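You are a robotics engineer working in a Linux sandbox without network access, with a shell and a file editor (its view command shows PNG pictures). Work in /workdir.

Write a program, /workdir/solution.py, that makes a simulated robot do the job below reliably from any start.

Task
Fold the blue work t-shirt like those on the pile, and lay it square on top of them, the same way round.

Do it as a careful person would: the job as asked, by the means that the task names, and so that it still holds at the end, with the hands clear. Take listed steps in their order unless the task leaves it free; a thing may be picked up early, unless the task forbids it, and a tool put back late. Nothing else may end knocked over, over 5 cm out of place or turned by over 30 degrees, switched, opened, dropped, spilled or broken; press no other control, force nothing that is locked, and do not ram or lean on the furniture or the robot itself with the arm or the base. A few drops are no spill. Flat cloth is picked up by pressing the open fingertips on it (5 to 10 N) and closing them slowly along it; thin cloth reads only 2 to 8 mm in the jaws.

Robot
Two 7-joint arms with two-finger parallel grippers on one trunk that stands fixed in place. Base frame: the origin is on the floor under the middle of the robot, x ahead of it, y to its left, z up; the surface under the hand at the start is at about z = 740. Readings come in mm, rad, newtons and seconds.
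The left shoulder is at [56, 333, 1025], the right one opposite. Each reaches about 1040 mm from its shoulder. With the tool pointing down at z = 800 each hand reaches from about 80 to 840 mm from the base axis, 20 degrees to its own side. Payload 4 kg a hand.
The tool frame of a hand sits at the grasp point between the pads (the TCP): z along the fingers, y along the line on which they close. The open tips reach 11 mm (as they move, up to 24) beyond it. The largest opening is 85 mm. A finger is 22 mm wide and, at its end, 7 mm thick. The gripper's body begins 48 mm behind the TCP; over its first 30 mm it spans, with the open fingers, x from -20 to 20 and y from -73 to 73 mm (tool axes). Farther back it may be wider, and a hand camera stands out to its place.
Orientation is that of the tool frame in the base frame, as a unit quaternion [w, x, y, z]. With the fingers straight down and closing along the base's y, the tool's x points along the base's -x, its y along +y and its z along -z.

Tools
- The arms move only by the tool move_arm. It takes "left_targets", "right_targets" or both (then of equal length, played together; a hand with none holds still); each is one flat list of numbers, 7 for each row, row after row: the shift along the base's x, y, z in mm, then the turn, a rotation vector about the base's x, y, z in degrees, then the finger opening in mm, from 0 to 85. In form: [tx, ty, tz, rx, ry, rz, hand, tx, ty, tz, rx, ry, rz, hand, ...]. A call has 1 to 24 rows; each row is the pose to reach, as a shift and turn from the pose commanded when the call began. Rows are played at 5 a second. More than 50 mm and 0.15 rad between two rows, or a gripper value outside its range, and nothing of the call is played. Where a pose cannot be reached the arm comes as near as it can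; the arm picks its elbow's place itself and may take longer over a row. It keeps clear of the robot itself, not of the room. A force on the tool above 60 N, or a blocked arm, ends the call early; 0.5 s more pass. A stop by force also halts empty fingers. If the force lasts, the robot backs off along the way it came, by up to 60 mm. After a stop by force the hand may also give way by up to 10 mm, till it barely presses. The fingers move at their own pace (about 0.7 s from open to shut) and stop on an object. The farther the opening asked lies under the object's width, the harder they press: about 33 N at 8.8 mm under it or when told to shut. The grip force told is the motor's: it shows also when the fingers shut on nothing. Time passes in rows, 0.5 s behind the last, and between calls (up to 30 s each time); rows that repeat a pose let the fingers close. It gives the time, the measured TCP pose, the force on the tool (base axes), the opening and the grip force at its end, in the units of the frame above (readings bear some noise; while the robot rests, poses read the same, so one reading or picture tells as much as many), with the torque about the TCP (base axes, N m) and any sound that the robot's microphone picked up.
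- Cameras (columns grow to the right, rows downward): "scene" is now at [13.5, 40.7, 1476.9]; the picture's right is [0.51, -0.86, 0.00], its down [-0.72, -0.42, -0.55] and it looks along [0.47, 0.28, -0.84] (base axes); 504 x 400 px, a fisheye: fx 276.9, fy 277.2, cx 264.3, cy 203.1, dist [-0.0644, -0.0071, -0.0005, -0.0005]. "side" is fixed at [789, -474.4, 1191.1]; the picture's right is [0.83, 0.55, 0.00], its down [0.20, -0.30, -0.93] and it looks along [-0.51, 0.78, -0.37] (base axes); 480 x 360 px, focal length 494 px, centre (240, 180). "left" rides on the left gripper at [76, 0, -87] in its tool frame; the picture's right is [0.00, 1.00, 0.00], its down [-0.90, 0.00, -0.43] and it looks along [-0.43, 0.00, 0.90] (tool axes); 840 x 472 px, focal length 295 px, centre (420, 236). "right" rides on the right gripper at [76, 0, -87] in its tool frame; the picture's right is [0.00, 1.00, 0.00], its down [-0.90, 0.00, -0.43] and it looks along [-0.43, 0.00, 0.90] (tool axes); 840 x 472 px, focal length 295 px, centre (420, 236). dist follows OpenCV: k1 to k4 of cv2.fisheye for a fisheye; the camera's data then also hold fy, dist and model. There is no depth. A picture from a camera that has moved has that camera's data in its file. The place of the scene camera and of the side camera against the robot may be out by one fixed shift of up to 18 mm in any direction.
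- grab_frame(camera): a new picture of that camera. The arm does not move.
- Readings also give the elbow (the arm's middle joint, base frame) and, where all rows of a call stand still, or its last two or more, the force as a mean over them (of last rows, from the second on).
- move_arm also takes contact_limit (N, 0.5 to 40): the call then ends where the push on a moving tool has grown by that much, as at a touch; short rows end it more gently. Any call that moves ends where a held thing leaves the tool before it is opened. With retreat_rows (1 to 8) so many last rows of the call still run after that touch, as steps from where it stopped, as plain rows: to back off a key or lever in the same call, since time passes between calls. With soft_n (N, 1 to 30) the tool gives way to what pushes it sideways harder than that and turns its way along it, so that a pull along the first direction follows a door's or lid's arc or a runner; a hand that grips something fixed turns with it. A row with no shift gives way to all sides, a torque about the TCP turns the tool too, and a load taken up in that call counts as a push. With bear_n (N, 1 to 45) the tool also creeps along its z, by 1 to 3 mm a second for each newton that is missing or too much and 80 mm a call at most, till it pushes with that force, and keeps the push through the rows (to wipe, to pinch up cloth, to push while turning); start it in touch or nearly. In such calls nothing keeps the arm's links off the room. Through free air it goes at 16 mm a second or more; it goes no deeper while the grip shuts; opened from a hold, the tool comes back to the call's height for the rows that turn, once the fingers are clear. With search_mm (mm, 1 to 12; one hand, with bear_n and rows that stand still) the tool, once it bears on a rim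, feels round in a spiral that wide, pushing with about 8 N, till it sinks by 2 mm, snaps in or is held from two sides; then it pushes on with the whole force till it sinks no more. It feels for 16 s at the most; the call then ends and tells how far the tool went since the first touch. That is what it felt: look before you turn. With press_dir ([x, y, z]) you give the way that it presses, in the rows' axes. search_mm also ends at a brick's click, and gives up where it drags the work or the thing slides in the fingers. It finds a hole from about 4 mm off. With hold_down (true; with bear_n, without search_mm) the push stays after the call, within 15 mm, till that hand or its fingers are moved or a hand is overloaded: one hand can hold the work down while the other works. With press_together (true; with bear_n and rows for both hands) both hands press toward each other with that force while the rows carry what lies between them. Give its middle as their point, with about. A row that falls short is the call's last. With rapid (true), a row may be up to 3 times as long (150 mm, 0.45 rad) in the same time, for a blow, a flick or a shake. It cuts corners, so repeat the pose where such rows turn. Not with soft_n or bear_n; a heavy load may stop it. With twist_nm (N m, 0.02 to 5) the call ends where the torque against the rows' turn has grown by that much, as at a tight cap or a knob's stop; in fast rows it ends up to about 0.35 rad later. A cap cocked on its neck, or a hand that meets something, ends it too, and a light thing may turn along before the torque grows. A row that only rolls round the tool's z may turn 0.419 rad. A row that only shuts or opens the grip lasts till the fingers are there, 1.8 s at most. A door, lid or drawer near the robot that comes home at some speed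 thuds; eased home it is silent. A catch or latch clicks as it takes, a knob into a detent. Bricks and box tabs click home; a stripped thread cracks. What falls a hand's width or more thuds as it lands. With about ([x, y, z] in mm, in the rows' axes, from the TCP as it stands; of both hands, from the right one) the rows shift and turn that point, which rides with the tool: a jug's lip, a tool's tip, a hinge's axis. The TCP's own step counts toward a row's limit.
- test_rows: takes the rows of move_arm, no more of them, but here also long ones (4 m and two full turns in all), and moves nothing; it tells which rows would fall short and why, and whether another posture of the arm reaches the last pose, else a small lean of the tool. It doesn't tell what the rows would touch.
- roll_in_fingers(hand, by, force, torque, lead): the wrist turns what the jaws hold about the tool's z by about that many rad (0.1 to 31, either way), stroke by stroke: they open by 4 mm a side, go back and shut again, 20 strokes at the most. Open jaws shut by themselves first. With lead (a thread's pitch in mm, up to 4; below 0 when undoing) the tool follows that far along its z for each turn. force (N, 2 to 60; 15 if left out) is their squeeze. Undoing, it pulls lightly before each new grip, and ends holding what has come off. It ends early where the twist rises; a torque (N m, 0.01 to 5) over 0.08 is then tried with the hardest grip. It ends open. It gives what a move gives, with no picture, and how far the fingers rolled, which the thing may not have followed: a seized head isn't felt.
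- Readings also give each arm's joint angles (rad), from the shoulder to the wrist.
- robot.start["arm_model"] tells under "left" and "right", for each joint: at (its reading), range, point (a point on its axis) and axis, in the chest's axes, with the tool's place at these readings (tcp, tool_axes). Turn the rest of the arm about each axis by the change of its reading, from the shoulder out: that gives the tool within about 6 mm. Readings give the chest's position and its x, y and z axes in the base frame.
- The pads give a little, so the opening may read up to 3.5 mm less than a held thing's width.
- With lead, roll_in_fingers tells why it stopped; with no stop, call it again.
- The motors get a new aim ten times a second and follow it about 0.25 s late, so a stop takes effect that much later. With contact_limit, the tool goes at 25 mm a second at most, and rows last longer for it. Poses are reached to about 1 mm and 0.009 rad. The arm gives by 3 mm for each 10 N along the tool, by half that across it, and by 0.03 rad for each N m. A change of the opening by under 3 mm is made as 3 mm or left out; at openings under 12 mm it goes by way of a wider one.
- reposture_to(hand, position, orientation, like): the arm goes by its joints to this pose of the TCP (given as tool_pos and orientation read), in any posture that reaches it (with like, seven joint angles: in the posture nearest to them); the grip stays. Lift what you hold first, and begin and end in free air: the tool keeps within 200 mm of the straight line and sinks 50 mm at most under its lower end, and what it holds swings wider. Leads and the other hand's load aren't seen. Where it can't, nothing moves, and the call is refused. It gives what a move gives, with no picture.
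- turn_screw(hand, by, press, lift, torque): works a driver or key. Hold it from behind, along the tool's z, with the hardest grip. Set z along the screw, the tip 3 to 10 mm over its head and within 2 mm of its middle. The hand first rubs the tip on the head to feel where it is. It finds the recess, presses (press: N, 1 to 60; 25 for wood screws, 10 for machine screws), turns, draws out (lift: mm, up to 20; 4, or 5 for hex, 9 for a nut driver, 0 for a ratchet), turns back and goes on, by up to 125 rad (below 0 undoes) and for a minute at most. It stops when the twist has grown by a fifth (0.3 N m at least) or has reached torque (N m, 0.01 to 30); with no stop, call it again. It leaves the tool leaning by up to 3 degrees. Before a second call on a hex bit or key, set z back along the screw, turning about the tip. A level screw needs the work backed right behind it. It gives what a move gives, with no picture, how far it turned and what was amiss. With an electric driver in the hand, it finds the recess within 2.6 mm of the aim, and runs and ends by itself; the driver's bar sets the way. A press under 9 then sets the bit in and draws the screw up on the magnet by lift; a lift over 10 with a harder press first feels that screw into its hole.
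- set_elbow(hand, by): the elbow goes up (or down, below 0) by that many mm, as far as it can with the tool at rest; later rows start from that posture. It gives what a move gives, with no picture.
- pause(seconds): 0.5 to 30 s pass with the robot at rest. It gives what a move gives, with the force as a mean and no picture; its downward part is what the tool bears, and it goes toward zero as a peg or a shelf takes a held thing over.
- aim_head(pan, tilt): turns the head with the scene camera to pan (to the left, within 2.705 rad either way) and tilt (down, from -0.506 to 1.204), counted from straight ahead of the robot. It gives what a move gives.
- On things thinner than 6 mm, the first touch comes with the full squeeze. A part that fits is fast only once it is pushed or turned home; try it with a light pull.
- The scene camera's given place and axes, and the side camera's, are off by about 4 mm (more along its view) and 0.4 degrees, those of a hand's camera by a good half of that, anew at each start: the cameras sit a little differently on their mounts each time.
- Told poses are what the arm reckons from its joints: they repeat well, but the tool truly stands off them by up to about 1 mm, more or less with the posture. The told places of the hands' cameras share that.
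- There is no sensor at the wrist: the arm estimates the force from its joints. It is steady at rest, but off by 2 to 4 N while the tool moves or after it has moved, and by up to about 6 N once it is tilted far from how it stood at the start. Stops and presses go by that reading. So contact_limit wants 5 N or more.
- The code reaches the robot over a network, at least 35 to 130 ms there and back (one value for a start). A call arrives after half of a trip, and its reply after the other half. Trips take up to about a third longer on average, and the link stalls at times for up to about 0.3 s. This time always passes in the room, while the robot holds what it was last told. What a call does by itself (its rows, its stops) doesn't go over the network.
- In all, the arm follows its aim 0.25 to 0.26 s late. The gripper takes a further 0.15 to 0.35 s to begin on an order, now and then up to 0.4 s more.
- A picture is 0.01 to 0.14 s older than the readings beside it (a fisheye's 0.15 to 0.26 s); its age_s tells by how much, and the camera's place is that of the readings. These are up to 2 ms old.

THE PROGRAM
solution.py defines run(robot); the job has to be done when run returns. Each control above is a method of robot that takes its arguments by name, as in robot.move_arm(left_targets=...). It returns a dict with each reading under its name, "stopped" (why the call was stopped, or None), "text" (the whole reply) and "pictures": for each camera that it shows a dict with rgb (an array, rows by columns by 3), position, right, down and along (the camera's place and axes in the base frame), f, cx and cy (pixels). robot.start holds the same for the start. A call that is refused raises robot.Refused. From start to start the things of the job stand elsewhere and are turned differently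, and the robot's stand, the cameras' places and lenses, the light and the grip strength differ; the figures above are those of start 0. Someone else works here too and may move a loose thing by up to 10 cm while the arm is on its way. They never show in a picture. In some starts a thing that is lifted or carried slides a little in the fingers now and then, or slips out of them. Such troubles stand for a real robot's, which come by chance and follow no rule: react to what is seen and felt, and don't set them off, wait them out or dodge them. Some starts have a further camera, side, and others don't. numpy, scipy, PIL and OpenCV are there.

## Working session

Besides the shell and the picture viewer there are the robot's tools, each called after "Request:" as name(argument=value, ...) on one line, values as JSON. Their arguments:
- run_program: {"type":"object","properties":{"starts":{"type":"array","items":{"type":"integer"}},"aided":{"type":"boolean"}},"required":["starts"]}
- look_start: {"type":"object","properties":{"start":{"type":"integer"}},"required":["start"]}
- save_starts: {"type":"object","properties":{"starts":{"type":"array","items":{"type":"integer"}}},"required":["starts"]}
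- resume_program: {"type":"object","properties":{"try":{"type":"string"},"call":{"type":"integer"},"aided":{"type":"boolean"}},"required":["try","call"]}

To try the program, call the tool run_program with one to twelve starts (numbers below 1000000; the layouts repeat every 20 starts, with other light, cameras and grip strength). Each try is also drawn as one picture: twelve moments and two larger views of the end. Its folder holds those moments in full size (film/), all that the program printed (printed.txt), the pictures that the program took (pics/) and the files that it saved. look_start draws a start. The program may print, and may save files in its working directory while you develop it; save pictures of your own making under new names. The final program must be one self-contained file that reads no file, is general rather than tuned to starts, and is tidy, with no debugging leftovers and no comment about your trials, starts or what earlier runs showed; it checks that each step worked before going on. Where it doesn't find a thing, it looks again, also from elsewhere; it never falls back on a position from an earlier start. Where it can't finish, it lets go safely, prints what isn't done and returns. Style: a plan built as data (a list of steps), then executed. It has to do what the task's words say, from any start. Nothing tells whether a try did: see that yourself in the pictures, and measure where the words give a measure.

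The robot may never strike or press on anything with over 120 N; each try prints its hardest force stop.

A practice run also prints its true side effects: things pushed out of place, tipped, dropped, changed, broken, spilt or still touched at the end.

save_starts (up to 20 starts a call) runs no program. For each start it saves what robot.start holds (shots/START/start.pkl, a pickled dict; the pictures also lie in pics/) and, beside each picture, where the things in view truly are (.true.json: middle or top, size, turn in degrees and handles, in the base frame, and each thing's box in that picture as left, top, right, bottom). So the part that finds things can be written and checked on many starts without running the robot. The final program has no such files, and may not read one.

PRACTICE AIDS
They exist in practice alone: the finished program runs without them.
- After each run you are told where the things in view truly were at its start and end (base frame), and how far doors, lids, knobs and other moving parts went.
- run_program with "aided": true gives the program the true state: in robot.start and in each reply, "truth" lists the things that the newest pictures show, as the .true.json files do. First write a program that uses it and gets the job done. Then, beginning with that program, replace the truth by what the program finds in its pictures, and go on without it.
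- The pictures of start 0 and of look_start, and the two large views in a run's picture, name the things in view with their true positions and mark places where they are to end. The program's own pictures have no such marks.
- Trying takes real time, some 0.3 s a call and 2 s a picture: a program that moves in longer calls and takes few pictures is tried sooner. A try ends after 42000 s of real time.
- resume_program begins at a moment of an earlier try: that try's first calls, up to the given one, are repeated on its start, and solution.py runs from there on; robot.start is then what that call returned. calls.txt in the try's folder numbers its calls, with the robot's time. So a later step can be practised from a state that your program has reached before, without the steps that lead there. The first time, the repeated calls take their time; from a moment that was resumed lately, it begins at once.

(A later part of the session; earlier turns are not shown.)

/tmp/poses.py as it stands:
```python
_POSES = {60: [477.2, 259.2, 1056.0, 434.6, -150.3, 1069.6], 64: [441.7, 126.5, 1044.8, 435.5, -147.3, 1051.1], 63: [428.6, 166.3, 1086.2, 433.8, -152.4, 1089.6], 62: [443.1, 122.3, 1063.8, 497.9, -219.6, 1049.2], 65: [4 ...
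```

```bash
cd /workdir; cat src/b_vision.py
```

```text
# -------------------------------------------------------------------- vision

CELL = 2.0
GRID = np.stack(np.meshgrid(np.arange(100, 1100, CELL), np.arange(-1200, 1000, CELL), indexing="ij"), -1)
LAST_FREE_ROW = 280         # below this row of a hand's picture come its fingers


def cell_of(points):
    cells = np.round((np.asarray(points)[..., :2] - GRID[0, 0]) / CELL).astype(int)
    return tuple(np.moveaxis(np.clip(cells, 0, np.array(GRID.shape[:2]) - 1), -1, 0))


def filled(polygon):
    mask = np.zeros(GRID.shape[:2], np.uint8)
    return cv2.fillPoly(mask, [np.int32(np.stack(cell_of(polygon)[::-1], -1))], 1) > 0


def grown(mask, by):
    return ndimage.distance_transform_edt(~mask) * CELL <= by


def blobs(mask, least_area):
    """The connected parts of a mask, the largest first."""
    labels, _ = ndimage.label(mask)
    areas = np.bincount(labels.ravel())[1:] * CELL ** 2
    return [labels == i + 1 for i in np.argsort(-areas) if areas[i] >= least_area]


class TopView:
    """Pictures laid flat on one level and joined into a map."""

    def __init__(self, pictures, level):
        self.eyes = np.array([picture["position"] for picture in pictures], float)
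        self.level = level
        self.rgb = np.zeros(GRID.shape[:2] + (3,), np.float32)
        best = np.zeros(GRID.shape[:2])
        for picture in pictures:
            rays = np.dstack([GRID, np.full(best.shape, level)]) - picture["position"]
            depth = np.maximum(rays @ picture["along"], 1)
            column = picture["cx"] + picture["f"] * (rays @ picture["right"]) / depth
            row = picture["cy"] + picture["f"] * (rays @ picture["down"]) / depth
            rgb = np.float32(picture["rgb"])
            margin = np.min([column, rgb.shape[1] - 1 - column, row, LAST_FREE_ROW - row], axis=0)
            better = margin > best
            self.rgb[better] = cv2.remap(rgb, np.float32(column), np.float32(row), cv2.INTER_LINEAR)[better]
            best = np.maximum(best, margin)
        self.seen = best > 0
        red, green, blue = np.moveaxis(self.rgb, -1, 0)
        self.warmth = (red - blue) / (red + blue + 20)
        dye = ndimage.binary_opening((self.warmth < -0.12) & (blue > green))
        self.cloth = ndimage.binary_fill_holes(dye)
        self.logo = self.cloth & ~dye & (green > 1.5 * np.median(green[dye] if dye.any() else 0))

    def hidden_by(self, corners, top):
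        """What a block with these corners, standing on the map's level, covers in it."""
        tops = [eye[:2] + (corners - eye[:2]) * (eye[2] - self.level) / (eye[2] - top) for eye in self.eyes]
        return filled(cv2.convexHull(np.float32(np.vstack([corners, *tops])))[:, 0])

    def surface_around(self, mask):
        """The stretch of bare top, of one colour, that a thing lies on, with the thing."""
        ring = grown(mask, 40) & ~grown(self.cloth, 10) & self.seen
        hue = self.rgb[..., 0] / (self.rgb[..., 1] + 10)
        alike = self.seen
        for colour, spread in ((self.warmth, 0.07), (hue, 0.12)):
            alike = alike & (np.abs(colour - np.median(colour[ring])) < spread)
        top = blobs(ndimage.binary_opening(alike | grown(mask, 20), iterations=3), 0)[0]
        return ~np.any(blobs(~top, 2500), axis=0)


Box = namedtuple("Box", "frame length width")


class Shape:
    """A piece of cloth as seen from above."""

    def __init__(self, mask):
        self.mask, self.points = mask, GRID[mask]
        self.centre = self.points.mean(axis=0)
        self.depth = ndimage.distance_transform_edt(mask) * CELL

    def farthest(self, angle, inset=0.0):
        """The point farthest along a heading of those that lie at least inset inside."""
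        points = GRID[self.depth > inset]
        along = points @ toward(angle)
        return points[along > along.max() - CELL].mean(axis=0)

    def reach(self, origins, direction):
        """How far the cloth goes on from each origin in a direction."""
        inside = self.mask[cell_of(np.asarray(origins)[..., None, :] + np.outer(np.arange(800), direction))]
        return np.argmin(inside, axis=-1).astype(float)

    def corners(self, angle, inset=0.0):
        """The left and the right corner, as seen along a heading, of the end that lies the other way."""
        for _ in range(2):
            left, right = self.farthest(angle + 135), self.farthest(angle - 135)
            angle = heading(left - right) - 90
        return self.farthest(angle + 135, inset), self.farthest(angle - 135, inset)

    def collar(self, angle):
        """The middle between the two tips of the collar at the end toward a heading, or None."""
        hull = cv2.approxPolyDP(cv2.convexHull(np.float32(self.points)), 3, True)[:, 0]
        gap = ndimage.distance_transform_edt(~self.mask) * CELL
        found = [(a + b) / 2 for a, b in zip(hull, np.roll(hull, -1, axis=0))
                 if 125 < np.linalg.norm(b - a) < 195 and abs(wrapped(heading(b - a) - 90 - angle)) < 25
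                 and gap[cell_of((a + b) / 2)] >= 6]
        return max(found, key=lambda point: point @ toward(angle), default=None)

    def box(self, frame):
        """The rectangle of a folded shirt around a rough frame; it takes in the collar's tips."""
        along = np.arange(-100, 101, 10.0)
        for _ in range(3):
            left, right = (self.reach(frame.at(along), side * frame.v) for side in (1, -1))
            front, back = (self.reach(frame.at(0, along), side * frame.u) for side in (1, -1))
            slope = np.mean([np.median(edge[10:] - edge[:-10]) for edge in (left, -right, back)]) / 100
            front, back, left, right = front.max(), np.median(back), np.median(left), np.median(right)
            frame = Frame(frame.at((front - back) / 2, (left - right) / 2), frame.angle + np.degrees(slope))
        return Box(frame, front + back, left + right)
```

```bash
cd /workdir; cat old/c_steps_018.py
```

```text
# ------------------------------------------------------------------ handwork

DOWN = [0, 0, -1]
Grip = namedtuple("Grip", "place yaw")


class Job:
    """What is known of the table, and the moves that the steps are made of."""

    def __init__(self, robot):
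        self.arms = Arms(robot)
        self.table = NOMINAL_TABLE
        self.open_x = 500.0         # hands move sideways only nearer than this
        self.near = self.far = self.left = self.right = self.middle = self.room = None
        self.pile = self.pile_home = self.pile_top = None
        self.view = self.shirt = None
        self.heading = 0.0          # from the shirt's hem or fold toward its collar

    def way_out(self, hand):
        x, y, z = self.arms.tip(hand)
        ways = [Way(np.array([x, y, max(z, self.table + 120)]))]
        return ways + [Way(np.array([self.open_x, y, max(z, self.table + 220)]))] * int(x > self.open_x)

    def way_in(self, hand, place, yaw, opening):
        ways = self.way_out(hand)
        if np.linalg.norm(self.arms.tip(hand)[:2] - place) < 200:
            ways = ways[:1]
        elif place[0] > self.open_x:
            ways.append(Way(np.array([self.open_x, place[1], self.table + 220]), yaw, opening))
        return ways + [Way(lifted(place, self.table + 120), yaw, opening)]

    def take_pictures(self, y):
        """Two pictures from high over the table, of its near and of its far half."""
        arms, pictures = self.arms, []
        ends = {"left": parked("left"), "right": looking(y, 10)}
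        arms.move({hand: self.way_out(hand) + [end] for hand, end in ends.items()})
        for hand, end in ends.items():
            if arms.is_wound_up(hand):
                arms.unwind(hand, end)
        pictures.append(arms.picture("right"))
        arms.move({"right": looking(y, 28)})
        return pictures + [arms.picture("right")]

    def see_shirt(self):
        for y in self.middle + np.array([-60, -260, 140]):
            view = TopView(self.take_pictures(y), self.table + 5)
            frame, length, width = self.pile
            corners = frame.at(np.array([-1, -1, 1, 1]) * (length / 2 + 12) + 6,
                               np.array([-1, 1, 1, -1]) * (width / 2 + 10))
            found = blobs(view.cloth & ~view.hidden_by(corners, self.pile_top), 15000)
            if found:
                self.view, self.shirt = view, Shape(found[0])
                return self.shirt
        raise Trouble("the shirt is not to be seen")

    def see_pile(self, frame, top):
        """The outline of the pile around a rough frame."""
        for y in frame.origin[1] + np.array([0, 80]):
            view = TopView(self.take_pictures(y), top - 10)
            for mask in blobs(view.cloth, 50000):
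                if mask[cell_of(frame.origin)]:
                    self.view = view
                    return Shape(mask).box(frame)
        raise Trouble("the pile is not to be seen")

    def is_unmoved(self, hand, place):
        """Whether the hand's camera sees the cloth around a place as it was at the last look."""
        before, now = self.view.cloth, TopView([self.arms.picture(hand)], self.view.level)
        around = (np.linalg.norm(GRID - place, axis=-1) < 55) & now.seen & ~(grown(before, 14) & grown(~before, 14))
        return (before != now.cloth)[around].sum() <= 0.3 * around.sum()

    def set_down(self, grips, opening, freedom=45, level=None, check=True):
        """Brings the open fingertips down on places till they touch."""
        arms, level = self.arms, level or self.table
        poses = {hand: level_pose(hand, lifted(grip.place, level), grip.yaw, freedom) if freedom else (None, grip.yaw)
                 for hand, grip in grips.items()}
        arms.move({hand: self.way_in(hand, grip.place, poses[hand][1], opening) for hand, grip in grips.items()})
        if check and not all(self.is_unmoved(hand, grip.place) for hand, grip in grips.items()):
            raise Trouble("the shirt has been moved")
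        arms.move({hand: Way(lifted(grip.place, level + 22), pose=poses[hand][0]) for hand, grip in grips.items()})
        for hand in grips:
            if not arms.touch_down(hand, self.table - 30):
                raise Trouble("the %s hand found nothing under it" % hand)

    def feel_height(self, place, about):
        self.set_down({"right": Grip(place, 0)}, 36, level=about, check=False)
        self.arms.set_fingers(["right"], 36, bear_n=5, press_dir=DOWN)
        return self.arms.tip("right")[2]

    def pinch(self, grips, opening=36, freedom=45, level=None):
        """Presses the open fingertips on the cloth and closes them along it."""
        arms = self.arms
        for attempt in range(3):
            self.set_down(grips, opening, freedom, level, check=attempt == 0)
            arms.set_fingers(grips, 0, bear_n=6, press_dir=DOWN)
            stalled = [hand for hand in grips if arms.squeeze(hand) < 15]
            if stalled:
                arms.set_fingers(stalled, 12)
                arms.set_fingers(stalled, 0)
            empty = [hand for hand in grips if arms.width(hand) < 1.2]
            arms.holding |= set(grips) - set(empty)
            if not empty:
                return
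            arms.set_fingers(empty, opening)
            grips = {hand: Grip(grip.place + 9 * unit(self.shirt.centre - grip.place), grip.yaw)
                     for hand, grip in grips.items() if hand in empty}
        raise Trouble("the cloth did not come into the fingers")

    def release(self, hands, opening=34):
        self.arms.set_fingers(hands, opening)
        self.arms.move({hand: self.arms.raised(hand, 90) for hand in hands})

    def carry(self, path, half, yaws=None, **options):
        """Moves both hands, side by side and half apart from its middle, along (frame, z) pairs."""
        self.arms.move({hand: [Way(lifted(frame.at(0, SIDE[hand] * half), z), yaws and frame.angle + yaws[hand])
                               for frame, z in path] for hand in HANDS}, **options)

    def fold_over(self, targets, height=20):
        """Takes what the hands hold over in an arch to the targets, and lets go."""
        ways = {}
        for hand, target in targets.items():
            start, end = self.arms.tip(hand), lifted(target, self.table + height)
            rise = np.array([0, 0, 8 + 0.38 * np.linalg.norm(end - start)])
            ways[hand] = [Way(start + share * (end - start) + up * rise)
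                          for share, up in ((0.1, 0.32), (0.5, 1), (0.88, 0.36), (1, 0))]
        self.arms.move(ways, step=28)
        self.release(targets)

    def slide(self, grips, start, end, opening):
        """Presses the fingertips on the cloth and slides it from one frame to another."""
        arms = self.arms
        self.set_down(grips, opening, freedom=0, level=self.table + 6)
        frames = [start.part_way(end, share) for share in np.linspace(0, 1, 7)[1:]]
        arms.move({hand: [Way(lifted(frame.at(*start.local(grip.place)), arms.tip(hand)[2]),
                              grip.yaw + frame.angle - start.angle) for frame in frames]
                   for hand, grip in grips.items()}, step=25, bear_n=5, press_dir=DOWN)
        arms.move({hand: arms.raised(hand, 90) for hand in grips})

    def push_pile(self, shift):
        """Pushes the pile that far to its left (or right) with the sides of the open fingers."""
        arms, side = self.arms, np.sign(shift)
        frame, _, width = self.pile

        def beside(v):
            tip = lifted(frame.at(0, v), self.table - 2)
            return Way(tip, frame.angle - 90, 85, level_pose("right", tip, frame.angle - 90, 0)[0])
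        start = -side * (width / 2 + 20)
        overhang = -side * beside(start).pose.apply([0, 0, 1])[:2] @ frame.v
        entry = beside(start - side * 50 * max(overhang, 0))
        arms.move({"right": self.way_in("right", entry.tip[:2], entry.yaw, 85)
                   + [entry._replace(tip=lifted(entry.tip, self.pile_top + 20))]})
        arms.touch_down("right", self.table - 2)
        if arms.tip("right")[2] > self.table + 8:
            raise Trouble("the fingers did not get down beside the pile")
        arms.move({"right": beside(shift - side * (width / 2 + 11))}, step=14)
        back = lifted(-side * 10 * frame.v, 0)
        arms.move({"right": [arms.shifted("right", back), Way(arms.tip("right") + back + [0, 0, 110])]})
        self.pile = self.see_pile(frame.moved(0, shift), self.pile_top)

    def let_go(self):
        """Lays down what is still held, over the free table, and takes the hands away."""
        arms, held = self.arms, sorted(self.arms.holding)
        arms.holding.clear()
        if held:
            places = {hand: (self.near + 250, self.middle + SIDE[hand] * 130 * (len(held) - 1)) for hand in held}
            arms.move({hand: [Way(lifted(place, max(arms.tip(hand)[2], self.table + 80))),
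                              Way(lifted(place, self.table + 60))] for hand, place in places.items()})
        arms.set_fingers(HANDS, 40)
        arms.move({hand: self.way_out(hand) for hand in HANDS})


# --------------------------------------------------------------------- steps

HANG = 635.0                # from the grips at the hem to the tips of the collar
LONGEST_LAY = 655.0
CORNER_HALF = 130.0
SLEEVE_U = -150.0


def survey(job):
    """Finds the pile by its print, feels the heights, and maps the free table."""
    arms = job.arms
    ahead = (arms.tip("left")[1] + arms.tip("right")[1]) / 2
    arms.unwind("left", parked("left"))
    arms.unwind("right", looking(ahead, 10))
    for y in ahead + np.array([0, -400, 400]):
        view = TopView(job.take_pictures(y), job.table + 30)
        logos = blobs(grown(view.logo, 10), 4000)
        if logos:
            break
    else:
        raise Trouble("the pile is not to be seen")
    rough = Frame(GRID[logos[0]].mean(axis=0), 0)
    job.pile_top = job.feel_height(rough.origin, job.table + 80)
    job.pile = job.pile_home = job.see_pile(rough, job.pile_top)
    frame, length, width = job.pile
    if not (300 < length < 440 and 220 < width < 340):
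        raise Trouble("the pile's outline is not clear")
    job.right = frame.at(np.array([-length / 2, length / 2]), width / 2 + 8)[:, 1].max()
    job.middle = job.right + 330
    heap = job.see_shirt()
    top, rows = Shape(job.view.surface_around(heap.mask)), np.arange(-60, 61, 10.0)
    job.room = top.depth
    job.near, job.far = (heap.centre[0] + way * np.median(top.reach(Frame(heap.centre, 0).at(0, rows), [way, 0]))
                         for way in (-1, 1))
    job.left = job.middle + np.median(top.reach(Frame((job.near, job.middle), 0).at(np.arange(50, 250, 10.0)), [0, 1]))
    job.middle, job.open_x = (job.left + job.right) / 2, job.near + 400
    bare = Shape(top.mask & ~heap.mask & (GRID[..., 0] < job.open_x))
    job.table = job.feel_height(bare.points[np.argmax(bare.depth[bare.mask])], job.table + 10)
    job.see_shirt()


def open_hem(shirt):
    """The grips at the two corners of the hem, if it lies spread toward the robot."""
    left, right = shirt.corners(0)
    frame, width = Frame((left + right) / 2, heading(left - right) - 90), np.linalg.norm(left - right)
    edge = shirt.reach(frame.at(90, np.linspace(-0.4, 0.4, 15) * width), -frame.u) - 90
    if 385 < width < 490 and np.abs(edge).max() < 35 and abs(frame.angle) < 30:
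        return shirt.corners(0, 18)
    return None


def open_by_sleeves(job):
    """Lifts the heap by its two loose ends and draws it out, so that the hem comes to lie in front."""
    heap = job.shirt
    if open_hem(heap):
        return
    angle = heading(np.subtract(*heap.corners(0))) - 90
    job.pinch({"left": Grip(heap.farthest(angle + 150, 17), 0), "right": Grip(heap.farthest(angle - 125, 11), 0)}, 40)
    paths = {"left": [(100, 268, 438), (70, 348, 548), (70, 348, 468), (300, 278, 268), (380, 208, 138), (380, 208, 28)],
             "right": [(100, -152, 438), (70, -222, 508), (70, -222, 428), (300, -252, 238), (390, -252, 158),
                       (390, -252, 88)]}
    origin = np.array([job.near, job.middle, job.table])
    job.arms.move({hand: [job.arms.raised(hand, 180)] + [Way(origin + point) for point in path]
                   for hand, path in paths.items()})
    job.release(HANDS, 40)
    if not open_hem(job.see_shirt()):
        raise Trouble("the hem does not lie open")


def landing(job):
    """Where the collar can come down: as far out as the arms reach and the things around allow."""
    u, v = np.array([(0, 270), (-130, 285), (-240, 265), (-290, 235), (-420, 230)], float).T
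    best, best_worth = None, 0
    for x in np.arange(min(job.near + LONGEST_LAY, job.far - 20), job.near + 400, -10):
        for y in job.middle + np.arange(-160, 41, 5):
            frame = Frame((x, y), heading((HANG, min(y - job.right - 255, 0))))
            gap = job.room[cell_of(frame.at(np.r_[u, u], np.r_[v, -v]))].min()
            reached = all(distance(hand, frame.at(0, SIDE[hand] * 200)) < 950 for hand in HANDS)
            worth = x + 2 * min(gap, 35) - 0.01 * abs(y - job.middle)
            if reached and gap > 0 and worth > best_worth:
                best, best_worth = frame, worth
    if best is None:
        raise Trouble("there is no room to lay out the shirt")
    return best


def body(job):
    """The frame of the laid-out shirt, from the middle of its collar, and its length."""
    collar = job.shirt.collar(0)
    if collar is None:
        raise Trouble("the collar does not lie open", back_to=lay_face_down)
    hem = np.mean(job.shirt.corners(0), axis=0)
    return Frame(collar, heading(collar - hem)), np.linalg.norm(collar - hem)


def lay_face_down(job):
    """Lifts the shirt by its hem and lays it toward the robot, collar first."""
    corners = open_hem(job.shirt)
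    if not corners:
        raise Trouble("the hem does not lie open", back_to=open_by_sleeves)
    job.pinch({hand: Grip(corner, -50 * SIDE[hand]) for hand, corner in zip(HANDS, corners)})
    half = np.clip(np.linalg.norm(np.subtract(*corners)) / 2, 195, 206)
    start, land = Frame(np.mean(corners, axis=0), heading(np.subtract(*corners)) - 90), landing(job)
    job.carry([(start.part_way(land, share), job.table + z) for share, z in ((0.28, 240), (0.7, 575), (1, HANG + 50))],
              half, rest=5)
    end = (max(job.near + 30, NEAREST_X) - land.origin[0]) / land.u[0]
    pleat = (HANG + end) / 2
    path = [(-5, HANG + 12), (end + 100, 115), (end, 15)]
    if pleat > 15:
        path[1:2] = [(-305 - pleat, HANG - 290 - pleat), (-305, HANG - 290 - 2 * pleat)]
    job.carry([(land.moved(u), job.table + z) for u, z in path], half, step=38)
    job.release(HANDS)
    shirt = job.see_shirt()
    body(job)
    if (job.view.logo & shirt.mask).sum() * CELL ** 2 > 1000:
        raise Trouble("the shirt lies face up")


def fold_in(job, frame, grips, half):
    """Pinches both sides at once and folds them in, one after the other, at half from the middle."""
    job.pinch(grips)
    for hand, grip in grips.items():
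        u, v = frame.local(grip.place)
        job.fold_over({hand: frame.at(u, np.sign(v) * (2 * half + 13) - v)})
        job.arms.move({hand: Way(job.arms.tip(hand) + lifted(SIDE[hand] * 150 * frame.v, 40))})


def fold_sleeves(job):
    frame, _ = body(job)
    grips = {}
    for hand in HANDS:
        places = GRID[(job.shirt.depth > 22) & (job.room > 60)]
        u, v = frame.local(places).T
        grips[hand] = Grip(places[np.argmax(SIDE[hand] * v - (u - SLEEVE_U) ** 2 / 150)], -20 * SIDE[hand])
    fold_in(job, frame, grips, job.pile.width / 2 + 2)
    job.see_shirt()


def stretch_out(job):
    """Slides the shoulders away till the body lies straight."""
    frame, length = body(job)
    by = min(HANG + 25 - length, job.far - 15 - frame.origin[0])
    if by < 35:
        return
    hand = min(HANDS, key=lambda hand: distance(hand, frame.at(by - 70)))
    job.slide({hand: Grip(frame.at(-70), bearing(hand, frame.at(by - 70)))}, frame, frame.moved(by), 85)
    job.see_shirt()


def fold_corners(job):
    frame, _ = body(job)
    corners = job.shirt.corners(frame.angle, 20)
    fold_in(job, frame, {hand: Grip(corner, -20 * SIDE[hand]) for hand, corner in zip(HANDS, corners)}, CORNER_HALF)
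    job.see_shirt()


def straighten_sides(job):
    """Draws in the sides where they still bulge."""
    for _ in range(3):
        frame, length = body(job)
        along = np.arange(35 - length, -70, 5.0)
        wanted = np.interp(along, [-length, -job.pile.length], [job.pile.width / 2 - 4, job.pile.width / 2 + 2])
        grips, targets = {}, {}
        for hand in HANDS:
            edge = ndimage.uniform_filter1d(job.shirt.reach(frame.at(along), SIDE[hand] * frame.v), 5)
            excess = edge - wanted
            worst = np.argmax(ndimage.gaussian_filter1d(excess, 4))
            if excess[worst] > 12:
                grips[hand] = Grip(frame.at(along[worst], SIDE[hand] * (edge[worst] - 22)), -20 * SIDE[hand])
                targets[hand] = grips[hand].place - SIDE[hand] * (2 * excess[worst] + 10) * frame.v
        if not grips:
            return
        job.pinch(grips)
        for hand in grips:
            job.fold_over({hand: targets[hand]})
            job.arms.move({hand: Way(job.arms.tip(hand) + lifted(SIDE[hand] * 120 * frame.v, 40))})
        job.see_shirt()


def fold_in_half(job):
    """Draws the hem taut toward the robot and folds it up below the collar."""
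    frame, length = body(job)
    corners = job.shirt.corners(frame.angle, 22)
    job.pinch({hand: Grip(corner, frame.angle - 90) for hand, corner in zip(HANDS, corners)}, freedom=15)
    held = frame.local(np.array(corners))
    drag = np.clip(min(corner[0] for corner in corners) - NEAREST_X, 0, 100)
    frame = frame.moved(-drag)
    job.arms.move({hand: Way(lifted(frame.at(*place), job.table + 14)) for hand, place in zip(HANDS, held)}, step=28)
    fold = job.pile.length + 5
    job.fold_over({hand: frame.at(-2 * fold - u - 17, v) for hand, (u, v) in zip(HANDS, held)}, height=30)
    job.heading = frame.angle
    job.see_shirt()


def pack(job):
    return job.shirt.box(Frame(job.shirt.centre, job.heading))


def pile_shift(job):
    """How far the pile has to come to the left for both hands to reach over its far end."""
    frame, length, width = job.pile
    return next(shift for shift in np.arange(0, 600, 10.0)
                if distance("left", frame.at(length / 2 + 25, shift + width / 2 - 28)) < 1005)


def turn_collar_right(job):
    """Turns the folded shirt on the table, so that its fold lies to the left."""
    frame, length, _ = pack(job)
    y = min(job.right + max(245, pile_shift(job) + length / 2 + 30), job.left - length / 2 - 25)
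    goal = Frame((job.near + 245, y), -90)
    job.slide({"left": Grip(frame.at(-115, 90), frame.angle + 45), "right": Grip(frame.at(95, -90), frame.angle + 45)},
              frame, goal, 40)
    job.heading = goal.angle
    job.see_shirt()


def bring_pile_near(job):
    shift = pile_shift(job)
    if shift > 0:
        job.push_pile(shift + 10)
        job.see_shirt()


def lay_on_pile(job):
    """Lifts the folded shirt by its fold and lays it on the pile, collar first and face up."""
    frame, length, width = pack(job)
    inset, half = 16, width / 2 - 28
    start = frame.moved(inset - length / 2, turn=180)
    job.pinch({hand: Grip(start.at(0, SIDE[hand] * half), start.angle - 90) for hand in HANDS}, 46, 15, job.table + 10)
    hang, yaws = length - inset, dict.fromkeys(HANDS, -90)
    end = job.pile.frame.moved(inset - length / 2)
    high = job.pile_top + hang + 30
    over = end.moved(hang + 20)
    swing = [(start.moved(-160).part_way(over.moved(-40), share), high) for share in np.linspace(0, 1, 6)]
    job.carry([(start.moved(-15), job.table + 90), (start.moved(-110), job.table + 260), *swing, (over, high - 12)],
              half, yaws, step=38, rest=4)
    job.carry([(over.moved(-3), high - 34), (end.moved(60), job.pile_top + 72), (end, job.pile_top + 15)],
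              half, yaws, step=35)
    job.release(HANDS, 40)
    job.pile_top += 20
    job.pile = job.see_pile(job.pile.frame, job.pile_top)


def put_pile_back(job):
    for _ in range(2):
        off = job.pile.frame.local(job.pile_home.frame.origin)[1]
        if abs(off) > 25:
            job.push_pile(off)


PLAN = [
    ("find the pile, the shirt and the free table", survey),
    ("open the shirt by its sleeves", open_by_sleeves),
    ("lay it out face down", lay_face_down),
    ("fold in the sleeves", fold_sleeves),
    ("stretch it out", stretch_out),
    ("fold in the corners of the hem", fold_corners),
    ("straighten the sides", straighten_sides),
    ("fold it in half", fold_in_half),
    ("turn it on the table", turn_collar_right),
    ("bring the pile within reach", bring_pile_near),
    ("lay the shirt on the pile", lay_on_pile),
    ("put the pile back in its place", put_pile_back),
]


def run(robot):
    job, setbacks, index, upset = Job(robot), Counter(), 0, False
    steps = [step for _, step in PLAN]
    while index < len(PLAN):
        name, step = PLAN[index]
        print("step:", name)
        try:
            if upset and index > 0:
                job.see_shirt()
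            step(job)
            index, upset = index + 1, False
        except (Trouble, robot.Refused) as trouble:
            print("trouble:", trouble)
            setbacks[name] += 1
            job.let_go()
            if setbacks[name] > 1 or sum(setbacks.values()) > 2:
                print("not done:", "; ".join(name for name, _ in PLAN[index:]))
                return
            index, upset = steps.index(getattr(trouble, "back_to", None) or step), True
    print("done")
```

```bash
cd /workdir; cat src/c_steps.py; cat src/variants.py src/dev_tail.py dev/build.sh
```

```text
# ------------------------------------------------------------------ handwork

DOWN = [0, 0, -1]
Grip = namedtuple("Grip", "place yaw tilt", defaults=(0.0,))


class Job:
    """What is known of the table, and the moves that the steps are made of."""

    def __init__(self, robot):
        self.arms = Arms(robot)
        self.table = NOMINAL_TABLE
        self.open_x = 500.0         # hands move sideways only nearer than this
        self.near = self.far = self.left = self.right = self.middle = self.room = None
        self.pile = self.pile_home = self.pile_top = None
        self.view = self.shirt = None
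        self.body = None            # the laid-out shirt, from the middle of its collar toward its hem

    def way_out(self, hand):
        x, y, z = self.arms.tip(hand)
        ways = [Way(np.array([x, y, max(z, self.table + 120)]))]
        return ways + [Way(np.array([self.open_x, y, max(z, self.table + 220)]))] * int(x > self.open_x)

    def way_in(self, hand, place, yaw, opening):
        ways = self.way_out(hand)
        if np.linalg.norm(self.arms.tip(hand)[:2] - place) < 200:
            ways = ways[:1]
        elif place[0] > self.open_x:
            ways.append(Way(np.array([self.open_x, place[1], self.table + 220]), yaw, opening))
        return ways + [Way(lifted(place, self.table + 120), yaw, opening)]

    def take_pictures(self, y):
        """Two pictures from high over the table, of its near and of its far half."""
        arms, pictures = self.arms, []
        ends = {"left": parked("left"), "right": looking(y, 10)}
        arms.move({hand: self.way_out(hand) + [end] for hand, end in ends.items()})
        for hand, end in ends.items():
            if arms.is_wound_up(hand):
                arms.unwind(hand, end)
        pictures.append(arms.picture("right"))
        arms.move({"right": looking(y, 28)})
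        return pictures + [arms.picture("right")]

    def see_shirt(self):
        for y in self.middle + np.array([-60, -260, 140]):
            view = TopView(self.take_pictures(y), self.table + 5)
            frame, length, width = self.pile
            corners = frame.at(np.array([-1, -1, 1, 1]) * (length / 2 + 12) + 6,
                               np.array([-1, 1, 1, -1]) * (width / 2 + 10))
            found = blobs(view.cloth & ~view.hidden_by(corners, self.pile_top), 15000)
            if found:
                self.view, self.shirt = view, Shape(found[0])
                return self.shirt
        raise Trouble("the shirt is not to be seen")

    def see_pile(self, frame, top):
        """The outline of the pile around a rough frame."""
        for y in frame.origin[1] + np.array([0, 80]):
            view = TopView(self.take_pictures(y), top - 10)
            for mask in blobs(view.cloth, 50000):
                if mask[cell_of(frame.origin)]:
                    self.view = view
                    return Shape(mask).box(frame)
        raise Trouble("the pile is not to be seen")

    def is_unmoved(self, hand, place):
        """Whether the hand's camera sees the cloth around a place as it was at the last look."""
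        before, now = self.view.cloth, TopView([self.arms.picture(hand)], self.view.level)
        around = (np.linalg.norm(GRID - place, axis=-1) < 55) & now.seen & ~(grown(before, 14) & grown(~before, 14))
        return (before != now.cloth)[around].sum() <= 0.3 * around.sum()

    def set_down(self, grips, opening, freedom=45, level=None, check=True):
        """Brings the open fingertips down on places till they touch."""
        arms, level = self.arms, level or self.table
        poses = {hand: level_pose(hand, lifted(grip.place, level), grip.yaw, freedom, grip.tilt)
                 for hand, grip in grips.items()}
        arms.move({hand: self.way_in(hand, grip.place, poses[hand][1], opening) for hand, grip in grips.items()})
        if check and not all(self.is_unmoved(hand, grip.place) for hand, grip in grips.items()):
            raise Trouble("the shirt has been moved")
        arms.move({hand: Way(lifted(grip.place, level + 22), pose=poses[hand][0]) for hand, grip in grips.items()})
        for hand in grips:
            if not arms.touch_down(hand, self.table - 30):
                raise Trouble("the %s hand found nothing under it" % hand)

    def feel_height(self, place, about):
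        self.set_down({"right": Grip(place, 0)}, 36, level=about, check=False)
        self.arms.set_fingers(["right"], 36, bear_n=5, press_dir=DOWN)
        return self.arms.tip("right")[2]

    def pinch(self, grips, opening=36, freedom=45, level=None, check=True):
        """Presses the open fingertips on the cloth and closes them along it."""
        arms = self.arms
        for attempt in range(3):
            self.set_down(grips, opening, freedom, level, check and attempt == 0)
            arms.set_fingers(grips, 0, bear_n=6, press_dir=DOWN)
            empty = [hand for hand in grips if arms.width(hand) < (1.2 if arms.squeeze(hand) > 12 else 2.0)]
            arms.holding |= set(grips) - set(empty)
            if not empty:
                return
            arms.set_fingers(empty, opening)
            grips = {hand: Grip(grip.place + 12 * unit(self.shirt.centre - grip.place), grip.yaw)
                     for hand, grip in grips.items() if hand in empty}
        raise Trouble("the cloth did not come into the fingers")

    def take_edge(self, edges, depth, press=8, least=1.2, scoop=0, check=True):
        """Holds the layers down with one finger, depth inside an edge, and sweeps the other under them."""
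        arms, opening = self.arms, depth + 10
        inward = {hand: np.sign(edge.tilt) * toward(edge.yaw + 90) for hand, edge in edges.items()}
        flat = {hand: np.cos(np.radians(edge.tilt)) for hand, edge in edges.items()}
        self.set_down({hand: edge._replace(place=edge.place + (opening / 2 * flat[hand] - 10) * inward[hand])
                       for hand, edge in edges.items()}, opening, 0, self.table + 8 + scoop / 2, check)
        if scoop:
            arms.move({hand: arms.shifted(hand, lifted(scoop * inward[hand], 0)) for hand in edges}, step=9,
                      bear_n=3, press_dir=DOWN)
        arms.sweep_shut({hand: lifted((opening / 2 - 3) * flat[hand] * inward[hand], 0) for hand in edges},
                        bear_n=press, press_dir=DOWN)
        held = {hand for hand in edges if arms.width(hand) >= least}
        arms.holding |= held
        return held

    def release(self, hands, opening=34):
        self.arms.set_fingers(hands, opening)
        self.arms.move({hand: self.arms.raised(hand, 90) for hand in hands})

    def carry(self, path, half, yaws=None, **options):
        """Moves both hands, side by side and half apart from its middle, along (frame, z) pairs."""
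        self.arms.move({hand: [Way(lifted(frame.at(0, SIDE[hand] * half), z), yaws and frame.angle + yaws[hand])
                               for frame, z in path] for hand in HANDS}, **options)

    def fold_over(self, targets, height=20):
        """Takes what the hands hold over in an arch to the targets, and lets go."""
        ways = {}
        for hand, target in targets.items():
            start, end = self.arms.tip(hand), lifted(target, self.table + height)
            rise = np.array([0, 0, 8 + 0.38 * np.linalg.norm(end - start)])
            ways[hand] = [Way(start + share * (end - start) + up * rise)
                          for share, up in ((0.1, 0.32), (0.5, 1), (0.88, 0.36), (1, 0))]
        self.arms.move(ways, step=28)
        self.release(targets)

    def push_pile(self, shift):
        """Pushes the pile that far to its left (or right) with the sides of the open fingers."""
        arms, side = self.arms, np.sign(shift)
        frame, _, width = self.pile

        def beside(v):
            tip = lifted(frame.at(0, v), self.table - 2)
            return Way(tip, frame.angle - 90, 85, level_pose("right", tip, frame.angle - 90, 0)[0])
        start = -side * (width / 2 + 20)
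        overhang = -side * beside(start).pose.apply([0, 0, 1])[:2] @ frame.v
        entry = beside(start - side * 50 * max(overhang, 0))
        arms.move({"right": self.way_in("right", entry.tip[:2], entry.yaw, 85)
                   + [entry._replace(tip=lifted(entry.tip, self.pile_top + 20))]})
        arms.touch_down("right", self.table - 2)
        if arms.tip("right")[2] > self.table + 8:
            raise Trouble("the fingers did not get down beside the pile")
        arms.move({"right": beside(shift - side * (width / 2 + 11))}, step=14)
        back = lifted(-side * 10 * frame.v, 0)
        arms.move({"right": [arms.shifted("right", back), Way(arms.tip("right") + back + [0, 0, 110])]})
        self.pile = self.see_pile(frame.moved(0, shift), self.pile_top)

    def let_go(self):
        """Lays down what is still held, over the free table, and takes the hands away."""
        arms, held = self.arms, sorted(self.arms.holding)
        arms.holding.clear()
        if held:
            places = {hand: (self.near + 250, self.middle + SIDE[hand] * 130 * (len(held) - 1)) for hand in held}
            arms.move({hand: [Way(lifted(place, max(arms.tip(hand)[2], self.table + 80))),
                              Way(lifted(place, self.table + 60))] for hand, place in places.items()})
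        arms.set_fingers(HANDS, 40)
        arms.move({hand: self.way_out(hand) for hand in HANDS})


# --------------------------------------------------------------------- steps

HANG = 635.0                # from the grips at the hem to the tips of the collar
CORNER_HALF = 130.0
MODE, NARROW, CORNERS = "B", 0, True
DEEP = []
RETRIES = 0


def survey(job):
    """Finds the pile by its print, feels the heights, and maps the free table."""
    arms = job.arms
    ahead = (arms.tip("left")[1] + arms.tip("right")[1]) / 2
    arms.unwind("left", parked("left"))
    arms.unwind("right", looking(ahead, 10))
    for y in ahead + np.array([0, -400, 400]):
        view = TopView(job.take_pictures(y), job.table + 30)
        logos = blobs(grown(view.logo, 10), 4000)
        if logos:
            break
    else:
        raise Trouble("the pile is not to be seen")
    rough = Frame(GRID[logos[0]].mean(axis=0), 0)
    job.pile_top = job.feel_height(rough.origin, job.table + 80)
    job.pile = job.pile_home = job.see_pile(rough, job.pile_top)
    frame, length, width = job.pile
    if not (300 < length < 440 and 220 < width < 340):
        raise Trouble("the pile's outline is not clear")
    job.right = frame.at(np.array([-length / 2, length / 2]), width / 2 + 8)[:, 1].max()
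    job.middle = job.right + 330
    heap = job.see_shirt()
    top, rows = Shape(job.view.surface_around(heap.mask)), np.arange(-60, 61, 10.0)
    job.room = top.depth
    job.near, job.far = (heap.centre[0] + way * np.median(top.reach(Frame(heap.centre, 0).at(0, rows), [way, 0]))
                         for way in (-1, 1))
    job.left = job.middle + np.median(top.reach(Frame((job.near, job.middle), 0).at(np.arange(50, 250, 10.0)), [0, 1]))
    job.middle, job.open_x = (job.left + job.right) / 2, job.near + 400
    bare = Shape(top.mask & ~heap.mask & (GRID[..., 0] < job.open_x))
    job.table = job.feel_height(bare.points[np.argmax(bare.depth[bare.mask])], job.table + 10)
    job.see_shirt()


def open_hem(shirt):
    """The grips at the two corners of the hem, if it lies spread toward the robot."""
    left, right = shirt.corners(0)
    frame, width = Frame((left + right) / 2, heading(left - right) - 90), np.linalg.norm(left - right)
    edge = shirt.reach(frame.at(90, np.linspace(-0.4, 0.4, 15) * width), -frame.u) - 90
    if 350 < width < 500 and np.abs(edge).max() < 45 and abs(frame.angle) < 30:
        return shirt.corners(0, 18)
    return None


def change_hands(job, left, right):
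    """Wheels the held ends of the shirt into one line ahead, and takes each with the other hand."""
    arms, low = job.arms, job.table + 6
    centre = np.clip(left + [-23, 50], [job.near + 170, -270], [np.inf, job.middle + 178])
    line = Frame(centre, np.mean([bearing(hand, centre) for hand in HANDS]))
    far, near = line.at(118), line.at(-118)
    midway = {"left": (left + far) / 2 + [0, 30], "right": [min(right[0], near[0]) - 20, (right[1] + near[1]) / 2]}
    ways = {}
    for hand, end, yaw in (("left", far, -45), ("right", near, line.angle - 90)):
        pose, yaw = level_pose(hand, lifted(end, low), yaw, 90)
        ways[hand] = [arms.raised(hand, 45), Way(lifted(midway[hand], low + 82), yaw), Way(lifted(end, low + 52)),
                      Way(lifted(end, low), pose=pose)]
    arms.move(ways)
    arms.set_fingers(HANDS, 40)
    arms.move({hand: [arms.raised(hand, 112)] + [Way(lifted(line.at(SIDE[hand] * u, SIDE[hand] * v), low + 132))
                                                 for u, v in ((78, 120), (-78, 230))] for hand in HANDS})
    job.pinch({"left": Grip(line.at(-118, -4), line.angle + 90), "right": Grip(line.at(118, -4), line.angle + 45)},
              40, freedom=90, check=False)
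    arms.move({hand: [arms.raised(hand, 105), Way(lifted(line.at(u, v), low + 200), 0)]
               for hand, u, v in (("left", -98, 90), ("right", 78, -150))})


def open_by_sleeves(job):
    """Lifts the heap by its two loose ends and draws it out, so that the hem comes to lie in front."""
    heap = job.shirt
    angle = heading(np.subtract(*heap.corners(0))) - 90
    left, right = heap.farthest(angle + 150, 17), heap.farthest(angle - 125, 11)
    job.pinch({"left": Grip(left, 0), "right": Grip(right, 0)}, 40)
    change_hands(job, left, right)
    paths = {"left": [(100, 150, 438), (70, 220, 508), (70, 220, 428), (300, 240, 238), (380, 230, 158), (380, 230, 88)],
             "right": [(100, -250, 438), (70, -350, 548), (70, -350, 468), (300, -280, 268), (380, -210, 138),
                       (380, -210, 28)]}
    origin = np.array([job.near, job.middle, job.table])
    job.arms.move({hand: [Way(origin + point) for point in path] for hand, path in paths.items()})
    job.release(HANDS, 40)
    if not open_hem(job.see_shirt()):
        raise Trouble("the hem does not lie open")


def runway(job):
    """Where the collar comes down, heading clear of the things around, and how far the hands go from there."""
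    start = (max(job.near - 15, NEAREST_X - 10), job.middle + 12)
    u, v = np.meshgrid(np.arange(450, 580, 20.0), [-228, 228])
    for angle in np.arange(0, -20, -0.5):
        frame = Frame(start, angle)
        if job.room[cell_of(frame.at(u, v))].min() > 28:
            return frame, next(length for length in np.arange(job.far - 38 - start[0], 0, -5)
                               if all(distance(hand, frame.at(length, SIDE[hand] * 205)) < 965 for hand in HANDS))
    raise Trouble("there is no room to lay out the shirt")


def fold_in(job, frame, places, half):
    """Folds in the two sides that the hands hold, one after the other, at half from the middle."""
    for hand, place in places.items():
        u, v = frame.local(place)
        job.fold_over({hand: frame.at(u, np.sign(v) * (2 * half + 13) - v)})
        job.arms.move({hand: Way(job.arms.tip(hand) + lifted(SIDE[hand] * 130 * frame.v - 60 * frame.u, 40))})


def lay_face_down(job):
    """Lifts the shirt by its hem, lays it away from the robot, collar first, and folds in the corners."""
    corners = open_hem(job.shirt)
    if not corners:
        raise Trouble("the hem does not lie open", back_to=open_by_sleeves)
    job.pinch({hand: Grip(corner, -50 * SIDE[hand]) for hand, corner in zip(HANDS, corners)})
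    half = np.clip(np.linalg.norm(np.subtract(*corners)) / 2, 195, 206)
    start, (land, length) = Frame(np.mean(corners, axis=0), heading(np.subtract(*corners)) - 90), runway(job)
    job.carry([(start.moved(70), job.table + 210), (start.part_way(land, 0.6).moved(40), job.table + 510),
               (land, job.table + HANG + 60)], half, rest=8)
    path = [(8, HANG + 15), (35, HANG - 15), (105, HANG - 45), (length - 85, 100), (length, 15)]
    job.carry([(land.moved(u), job.table + z) for u, z in path], half, step=38)
    if CORNERS:
        fold_in(job, land, {hand: job.arms.tip(hand) for hand in HANDS}, CORNER_HALF)
    else:
        job.release(HANDS)
    shirt = job.see_shirt()
    if (job.view.logo & shirt.mask).sum() * CELL ** 2 > 1000:
        raise Trouble("the shirt lies face up")
    collar = shirt.collar(land.angle + 180)
    if collar is None:
        print("no collar")
        u, v = land.local(shirt.points).T
        top = u[np.abs(v) < 120].min()
        collar = land.at(top, v[u < top + 130].mean())
    job.body = Frame(collar, heading(land.at(length) - collar))
    print("body", job.body.origin, job.body.angle, land.origin, land.angle, length)


def fold_sleeves(job):
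    frame, grips = job.body, {}
    for hand in HANDS:
        places = GRID[(job.shirt.depth > 22) & (job.room > 55)]
        u, v = frame.local(places).T
        grips[hand] = Grip(places[np.argmax(SIDE[hand] * v - (u - 150) ** 2 / 150)], -20 * SIDE[hand])
    job.pinch(grips)
    fold_in(job, frame, {hand: grip.place for hand, grip in grips.items()}, job.pile.width / 2 + 11)
    job.see_shirt()


def straighten_sides(job):
    """Draws in the sides where they still bulge."""
    frame = job.body
    for _ in range(2 if CORNERS else 0):
        along = np.arange(70, 560, 5.0)
        wanted = np.interp(along, [job.pile.length, HANG], [job.pile.width / 2 + 3, job.pile.width / 2 - 4])
        grips, targets = {}, {}
        for hand in HANDS:
            edge = ndimage.uniform_filter1d(job.shirt.reach(frame.at(along), SIDE[hand] * frame.v), 5)
            excess = edge - wanted
            worst = np.argmax(ndimage.gaussian_filter1d(excess, 4))
            print("excess", hand, along[worst], excess[worst])
            if excess[worst] > 14:
                grips[hand] = Grip(frame.at(along[worst], SIDE[hand] * (edge[worst] - 22)), -20 * SIDE[hand])
                targets[hand] = grips[hand].place - SIDE[hand] * (2 * excess[worst] + 10) * frame.v
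        if not grips:
            return
        job.pinch(grips)
        for hand in grips:
            job.fold_over({hand: targets[hand]})
            job.arms.move({hand: Way(job.arms.tip(hand) + lifted(SIDE[hand] * 120 * frame.v, 40))})
        job.see_shirt()


def take_shoulders(job):
    """Takes both corners of the shoulders. Gives the frame between the grips and their half distance."""
    frame, edges = job.body, {}
    for hand in HANDS:
        v = SIDE[hand] * min(job.shirt.reach(frame.at(70), SIDE[hand] * frame.v) - 15, job.pile.width / 2 - 6)
        edges[hand] = Grip(frame.at(90 - job.shirt.reach(frame.at(90, v), -frame.u), v), frame.angle - 90, 8)
    print("shoulders", frame.local(np.array([e.place for e in edges.values()])))
    for depth in (26, 36):
        held = job.take_edge(edges, depth, press=6, check=depth == 26)
        edges = {hand: edge for hand, edge in edges.items() if hand not in held}
        if not edges:
            left, right = (frame.local(job.arms.tip(hand)) for hand in HANDS)
            return frame.moved(*(left + right) / 2), (left[1] - right[1]) / 2, (left + right) / 2
        job.release(edges)
    raise Trouble("the shoulders did not come into the fingers")


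def bring_pile_near(job):
    frame, length, width = job.pile
    shift = next(shift for shift in np.arange(0, 600, 10.0)
                 if distance("left", frame.at(length / 2 - 50, shift + width / 2 - 10)) < 950)
    if shift > 0:
        job.push_pile(shift + 10)
        job.see_shirt()


def lay_on_pile(job):
    """Lifts the shirt by its shoulders and lays it on the pile: its lower half first, then the upper half over it."""
    start, half, (below_collar, aside) = take_shoulders(job)
    yaws, pile, top, length = dict.fromkeys(HANDS, -90), job.pile.frame.moved(0, -aside / 2), job.pile_top, 366.0
    hang, upper = HANG + 15 - below_collar, length - below_collar
    if MODE == "J":
        return fold_and_carry(job, start, half, below_collar)
    fold = pile.moved(-length / 2)
    hem = hang - upper - 12
    lift = start.moved(fold.at(hem)[0] - start.origin[0])
    job.carry([(start.moved(25), job.table + 90), (start.part_way(lift, 0.6), job.table + 380), (lift, top + hang + 35)],
              half, yaws, step=40, rest=3)
    job.carry([(fold.moved(hem), top + hang + 30)], half - NARROW, yaws, step=30, rest=7)
    turn = max(-15, NEAREST_X - 15 - fold.origin[0])
    job.carry([(fold.moved(hem - 4), top + hang + 5), (fold.moved(hem - 40), top + hang - 25),
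               (fold.moved(turn), top + upper + 18)], half - NARROW, yaws, step=30, rest=2)
    job.carry([(fold.moved(turn + 25), top + upper - 12), (fold.moved(upper - 75), top + 105), (fold.moved(upper), top + 28)],
              half, yaws, step=30)
    finish(job)


def finish(job):
    job.arms.set_fingers(HANDS, 30)
    job.arms.move({hand: [Way(job.arms.tip(hand) + [15, 0, 20]), Way(job.arms.tip(hand) + [25, 0, 110])] for hand in HANDS})
    job.pile_top += 20
    job.pile = job.see_pile(job.pile.frame, job.pile_top)


def fold_and_carry(job, start, half, below_collar):
    arms, yaws, z = job.arms, dict.fromkeys(HANDS, -90), job.table
    job.carry([(start.moved(25), z + 90), (start.moved(10), z + 380)], half, yaws, step=35, rest=3)
    truth = next(t for t in arms.robot.grab_frame(camera="scene")["truth"] if "work" in t["name"])
    hem = start.local(np.array(truth["own_corners"][:2])).mean(axis=0)[0]
    side = DEEP[0]["side"]
    end = hem - 22 + (12 if side else -4)
    print("hem", hem, truth["own_corners"])
    job.carry([(start.moved(max(end - 290, 5)), z + 290), (start.moved(end - 75), z + 110), (start.moved(end), z + 28)], half, yaws, step=35)
    job.release(HANDS, 30)
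    shirt = job.see_shirt()
    collar = start.moved(end + below_collar)
    box = shirt.box(collar.moved(-170))
    frame = box.frame.moved(box.length / 2)
    print("pack", box.frame.origin, box.frame.angle, box.length, box.width)
    todo = list(HANDS)
    for n, o in enumerate(DEEP):
        edges = {}
        for hand in todo:
            s = SIDE[hand]
            if side:
                u = shirt.reach(frame.at(-100, s * 115), frame.u) - 100 - 38
                edges[hand] = Grip(frame.at(u, s * shirt.reach(frame.at(u), s * frame.v)), frame.angle, -s * o["tilt"])
            else:
                v = s * (shirt.reach(frame.at(-75), s * frame.v) - 20)
                edges[hand] = Grip(frame.at(shirt.reach(frame.at(-100, v), frame.u) - 100, v), frame.angle - 90, -o["tilt"])
        last = n == len(DEEP) - 1
        held = job.take_edge(edges, o["depth"], o["press"], 1.2 if last else 6.8, o.get("scoop", 0), check=False)
        print("deep", o, {hand: (arms.width(hand), arms.squeeze(hand)) for hand in todo})
        arms.picture("left"), arms.picture("right")
        todo = [hand for hand in todo if hand not in held]
        if not todo:
            break
        job.release(todo, 45)
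    left, right = (frame.local(arms.tip(hand)) for hand in HANDS)
    u, v = (left + right) / 2
    half, start, hang, top = (left[1] - right[1]) / 2, frame.moved(u, v), box.length + u, job.pile_top
    yaws = dict.fromkeys(HANDS, 0 if side else -90)
    end = job.pile.frame.moved(box.length / 2 + u, v)
    over = end.moved(max(-hang - 15, NEAREST_X - 10 - end.origin[0]))
    job.carry([(start.moved(-15), z + 70), (start.moved(-90), z + 230), (start.moved(-200), top + hang + 25)], half, yaws, step=35, rest=3)
    job.carry([(over, top + hang + 20)], half, yaws, step=30, rest=5)
    job.carry([(over.moved(15), top + hang - 15), (end.moved(-75), top + 100), (end, top + 22)], half, yaws, step=30)
    arms.set_fingers(HANDS, 30)
    arms.move({hand: [Way(arms.tip(hand) + ([0, SIDE[hand] * 30, 8] if side else [28, 0, 8])), Way(arms.tip(hand) + [25, SIDE[hand] * 30 * side, 110])] for hand in HANDS})
    job.pile_top += 20
    job.pile = job.see_pile(job.pile.frame, job.pile_top)


def put_pile_back(job):
    for _ in range(2):
        off = job.pile.frame.local(job.pile_home.frame.origin)[1]
        if abs(off) > 35:
            job.push_pile(off)


PLAN = [
    ("find the pile, the shirt and the free table", survey),
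    ("open the shirt by its sleeves", open_by_sleeves),
    ("lay it out face down", lay_face_down),
    ("fold in the sleeves", fold_sleeves),
    ("straighten the sides", straighten_sides),
    ("bring the pile within reach", bring_pile_near),
    ("lay the shirt on the pile", lay_on_pile),
    ("put the pile back in its place", put_pile_back),
]


def run(robot):
    job, setbacks, index, upset = Job(robot), Counter(), 0, False
    steps = [step for _, step in PLAN]
    while index < len(PLAN):
        name, step = PLAN[index]
        print("step:", name)
        try:
            if upset and index > 0:
                job.see_shirt()
            step(job)
            index, upset = index + 1, False
        except (Trouble, robot.Refused) as trouble:
            print("trouble:", trouble)
            setbacks[name] += 1
            job.let_go()
            if setbacks[name] > RETRIES or sum(setbacks.values()) > 2:
                print("not done:", "; ".join(name for name, _ in PLAN[index:]))
                return
            index, upset = steps.index(getattr(trouble, "back_to", None) or step), True
    print("done")
VARIANTS = {
    60: dict(MODE="B"),
    64: dict(MODE="B", NARROW=28),
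    63: dict(MODE="B", CORNERS=False),
    62: dict(MODE="J", DEEP=[dict(side=0, tilt=14, depth=32, press=8), dict(side=0, tilt=8, depth=45, press=14)]),
    65: dict(MODE="J", DEEP=[dict(side=1, tilt=14, depth=32, press=8), dict(side=1, tilt=8, depth=45, press=14)]),
    68: dict(MODE="J", DEEP=[dict(side=1, tilt=40, depth=40, press=5, scoop=30), dict(side=1, tilt=22, depth=40, press=8)]),
}

# ======================= development only =======================
import time as _time, traceback as _tb
_LOG = open("log.txt", "w")
def print(*a):
    _LOG.write(" ".join(str(np.round(x, 1).tolist() if isinstance(x, (np.ndarray, float, np.floating)) else x) for x in a) + "\n"); _LOG.flush()
class _Spy:
    def __init__(s, robot):
        s._r, s.start, s.Refused, s._n, s._t = robot, robot.start, robot.Refused, 0, _time.time()
    def __getattr__(s, name):
        def call(**kw):
            import sys
            f, names = sys._getframe(1), []
            while f and len(names) < 2:
                if f.f_code.co_name not in ("_play", "move", "<genexpr>", "call", "picture", "set_fingers", "<dictcomp>"): names.append(f.f_code.co_name)
                f = f.f_back
            r = getattr(s._r, name)(**kw); s._n += 1
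            if name == "grab_frame":
                for t in r.get("truth", []) or []:
                    if "work" in t["name"] and r["pictures"][kw["camera"]]["along"][0] > 0 and r["pictures"][kw["camera"]]["position"][2] > 1300:
                        print("     truth", {k: np.round(v).astype(int).tolist() for k, v in t.items() if k in ("centre", "size", "own_corners", "neck", "top_z", "yaw")}, "pic", s._n)
                return r
            out = f"{s._n} [{names[1] if len(names) > 1 else ''}.{names[0]}] real {_time.time() - s._t:.0f} t {r['t']:.1f} " + ("TOUCH" if "changed by" in (r["stopped"] or "") else (r["stopped"] or "")[:80])
            for h in HANDS:
                if h + "_targets" in kw or kw.get("hand") == h:
                    w, x, y, z = r[h + "_orientation"]; R = Rotation.from_quat([x, y, z, w])
                    out += f" | {h[0]} {np.round(np.array(r[h + '_tool_pos']) + R.apply([0, 0, TIP])).astype(int).tolist()} lean {np.degrees(np.arccos(min(1, -R.apply([0, 0, 1])[2]))):.0f} F {r[h + '_wrist_force']} w {r[h + '_grip_width']} g {r[h + '_finger_force']}"
                    j = r[h + "_joint angles"]
                    if max(abs(j[0]), abs(j[2]), abs(j[4]), abs(j[6]) - 0.8) > 2 or j[1] < -0.5: out += f" J {np.round(j, 1).tolist()}"
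            extra = [l for l in r["text"].split("\n") if "short" in l or "sound" in l or "microphone" in l or "could not" in l]
            print(out, *(extra or ()))
            if names[0] == "carry" and kw["left_targets"][-7:] == kw["left_targets"][-14:-7]: s._r.grab_frame(camera="scene"); s._n += 1
            return r
        return call
_run = run
def run(robot):
    p = list(robot.start["left_tool_pos"]) + list(robot.start["right_tool_pos"])
    k = min(_POSES, key=lambda k: sum(abs(a - b) for a, b in zip(_POSES[k], p)), default=None)
    globals().update(VARIANTS.get(k, {}))
    print("variant", k, VARIANTS.get(k))
    try:
        _run(_Spy(robot))
    except Exception:
        print(_tb.format_exc())
#!/bin/bash
cd /workdir/src
python3 - > /tmp/poses.py <<'X'
import pickle
exec(open('variants.py').read())
print('_POSES =', {k: [float(x) for h in ('left', 'right') for x in pickle.load(open(f'../shots/{k}/start.pkl', 'rb'))[h + '_tool_pos']] for k in VARIANTS})
X
cat a_base.py b_vision.py c_steps.py variants.py /tmp/poses.py dev_tail.py > ../solution.py
```

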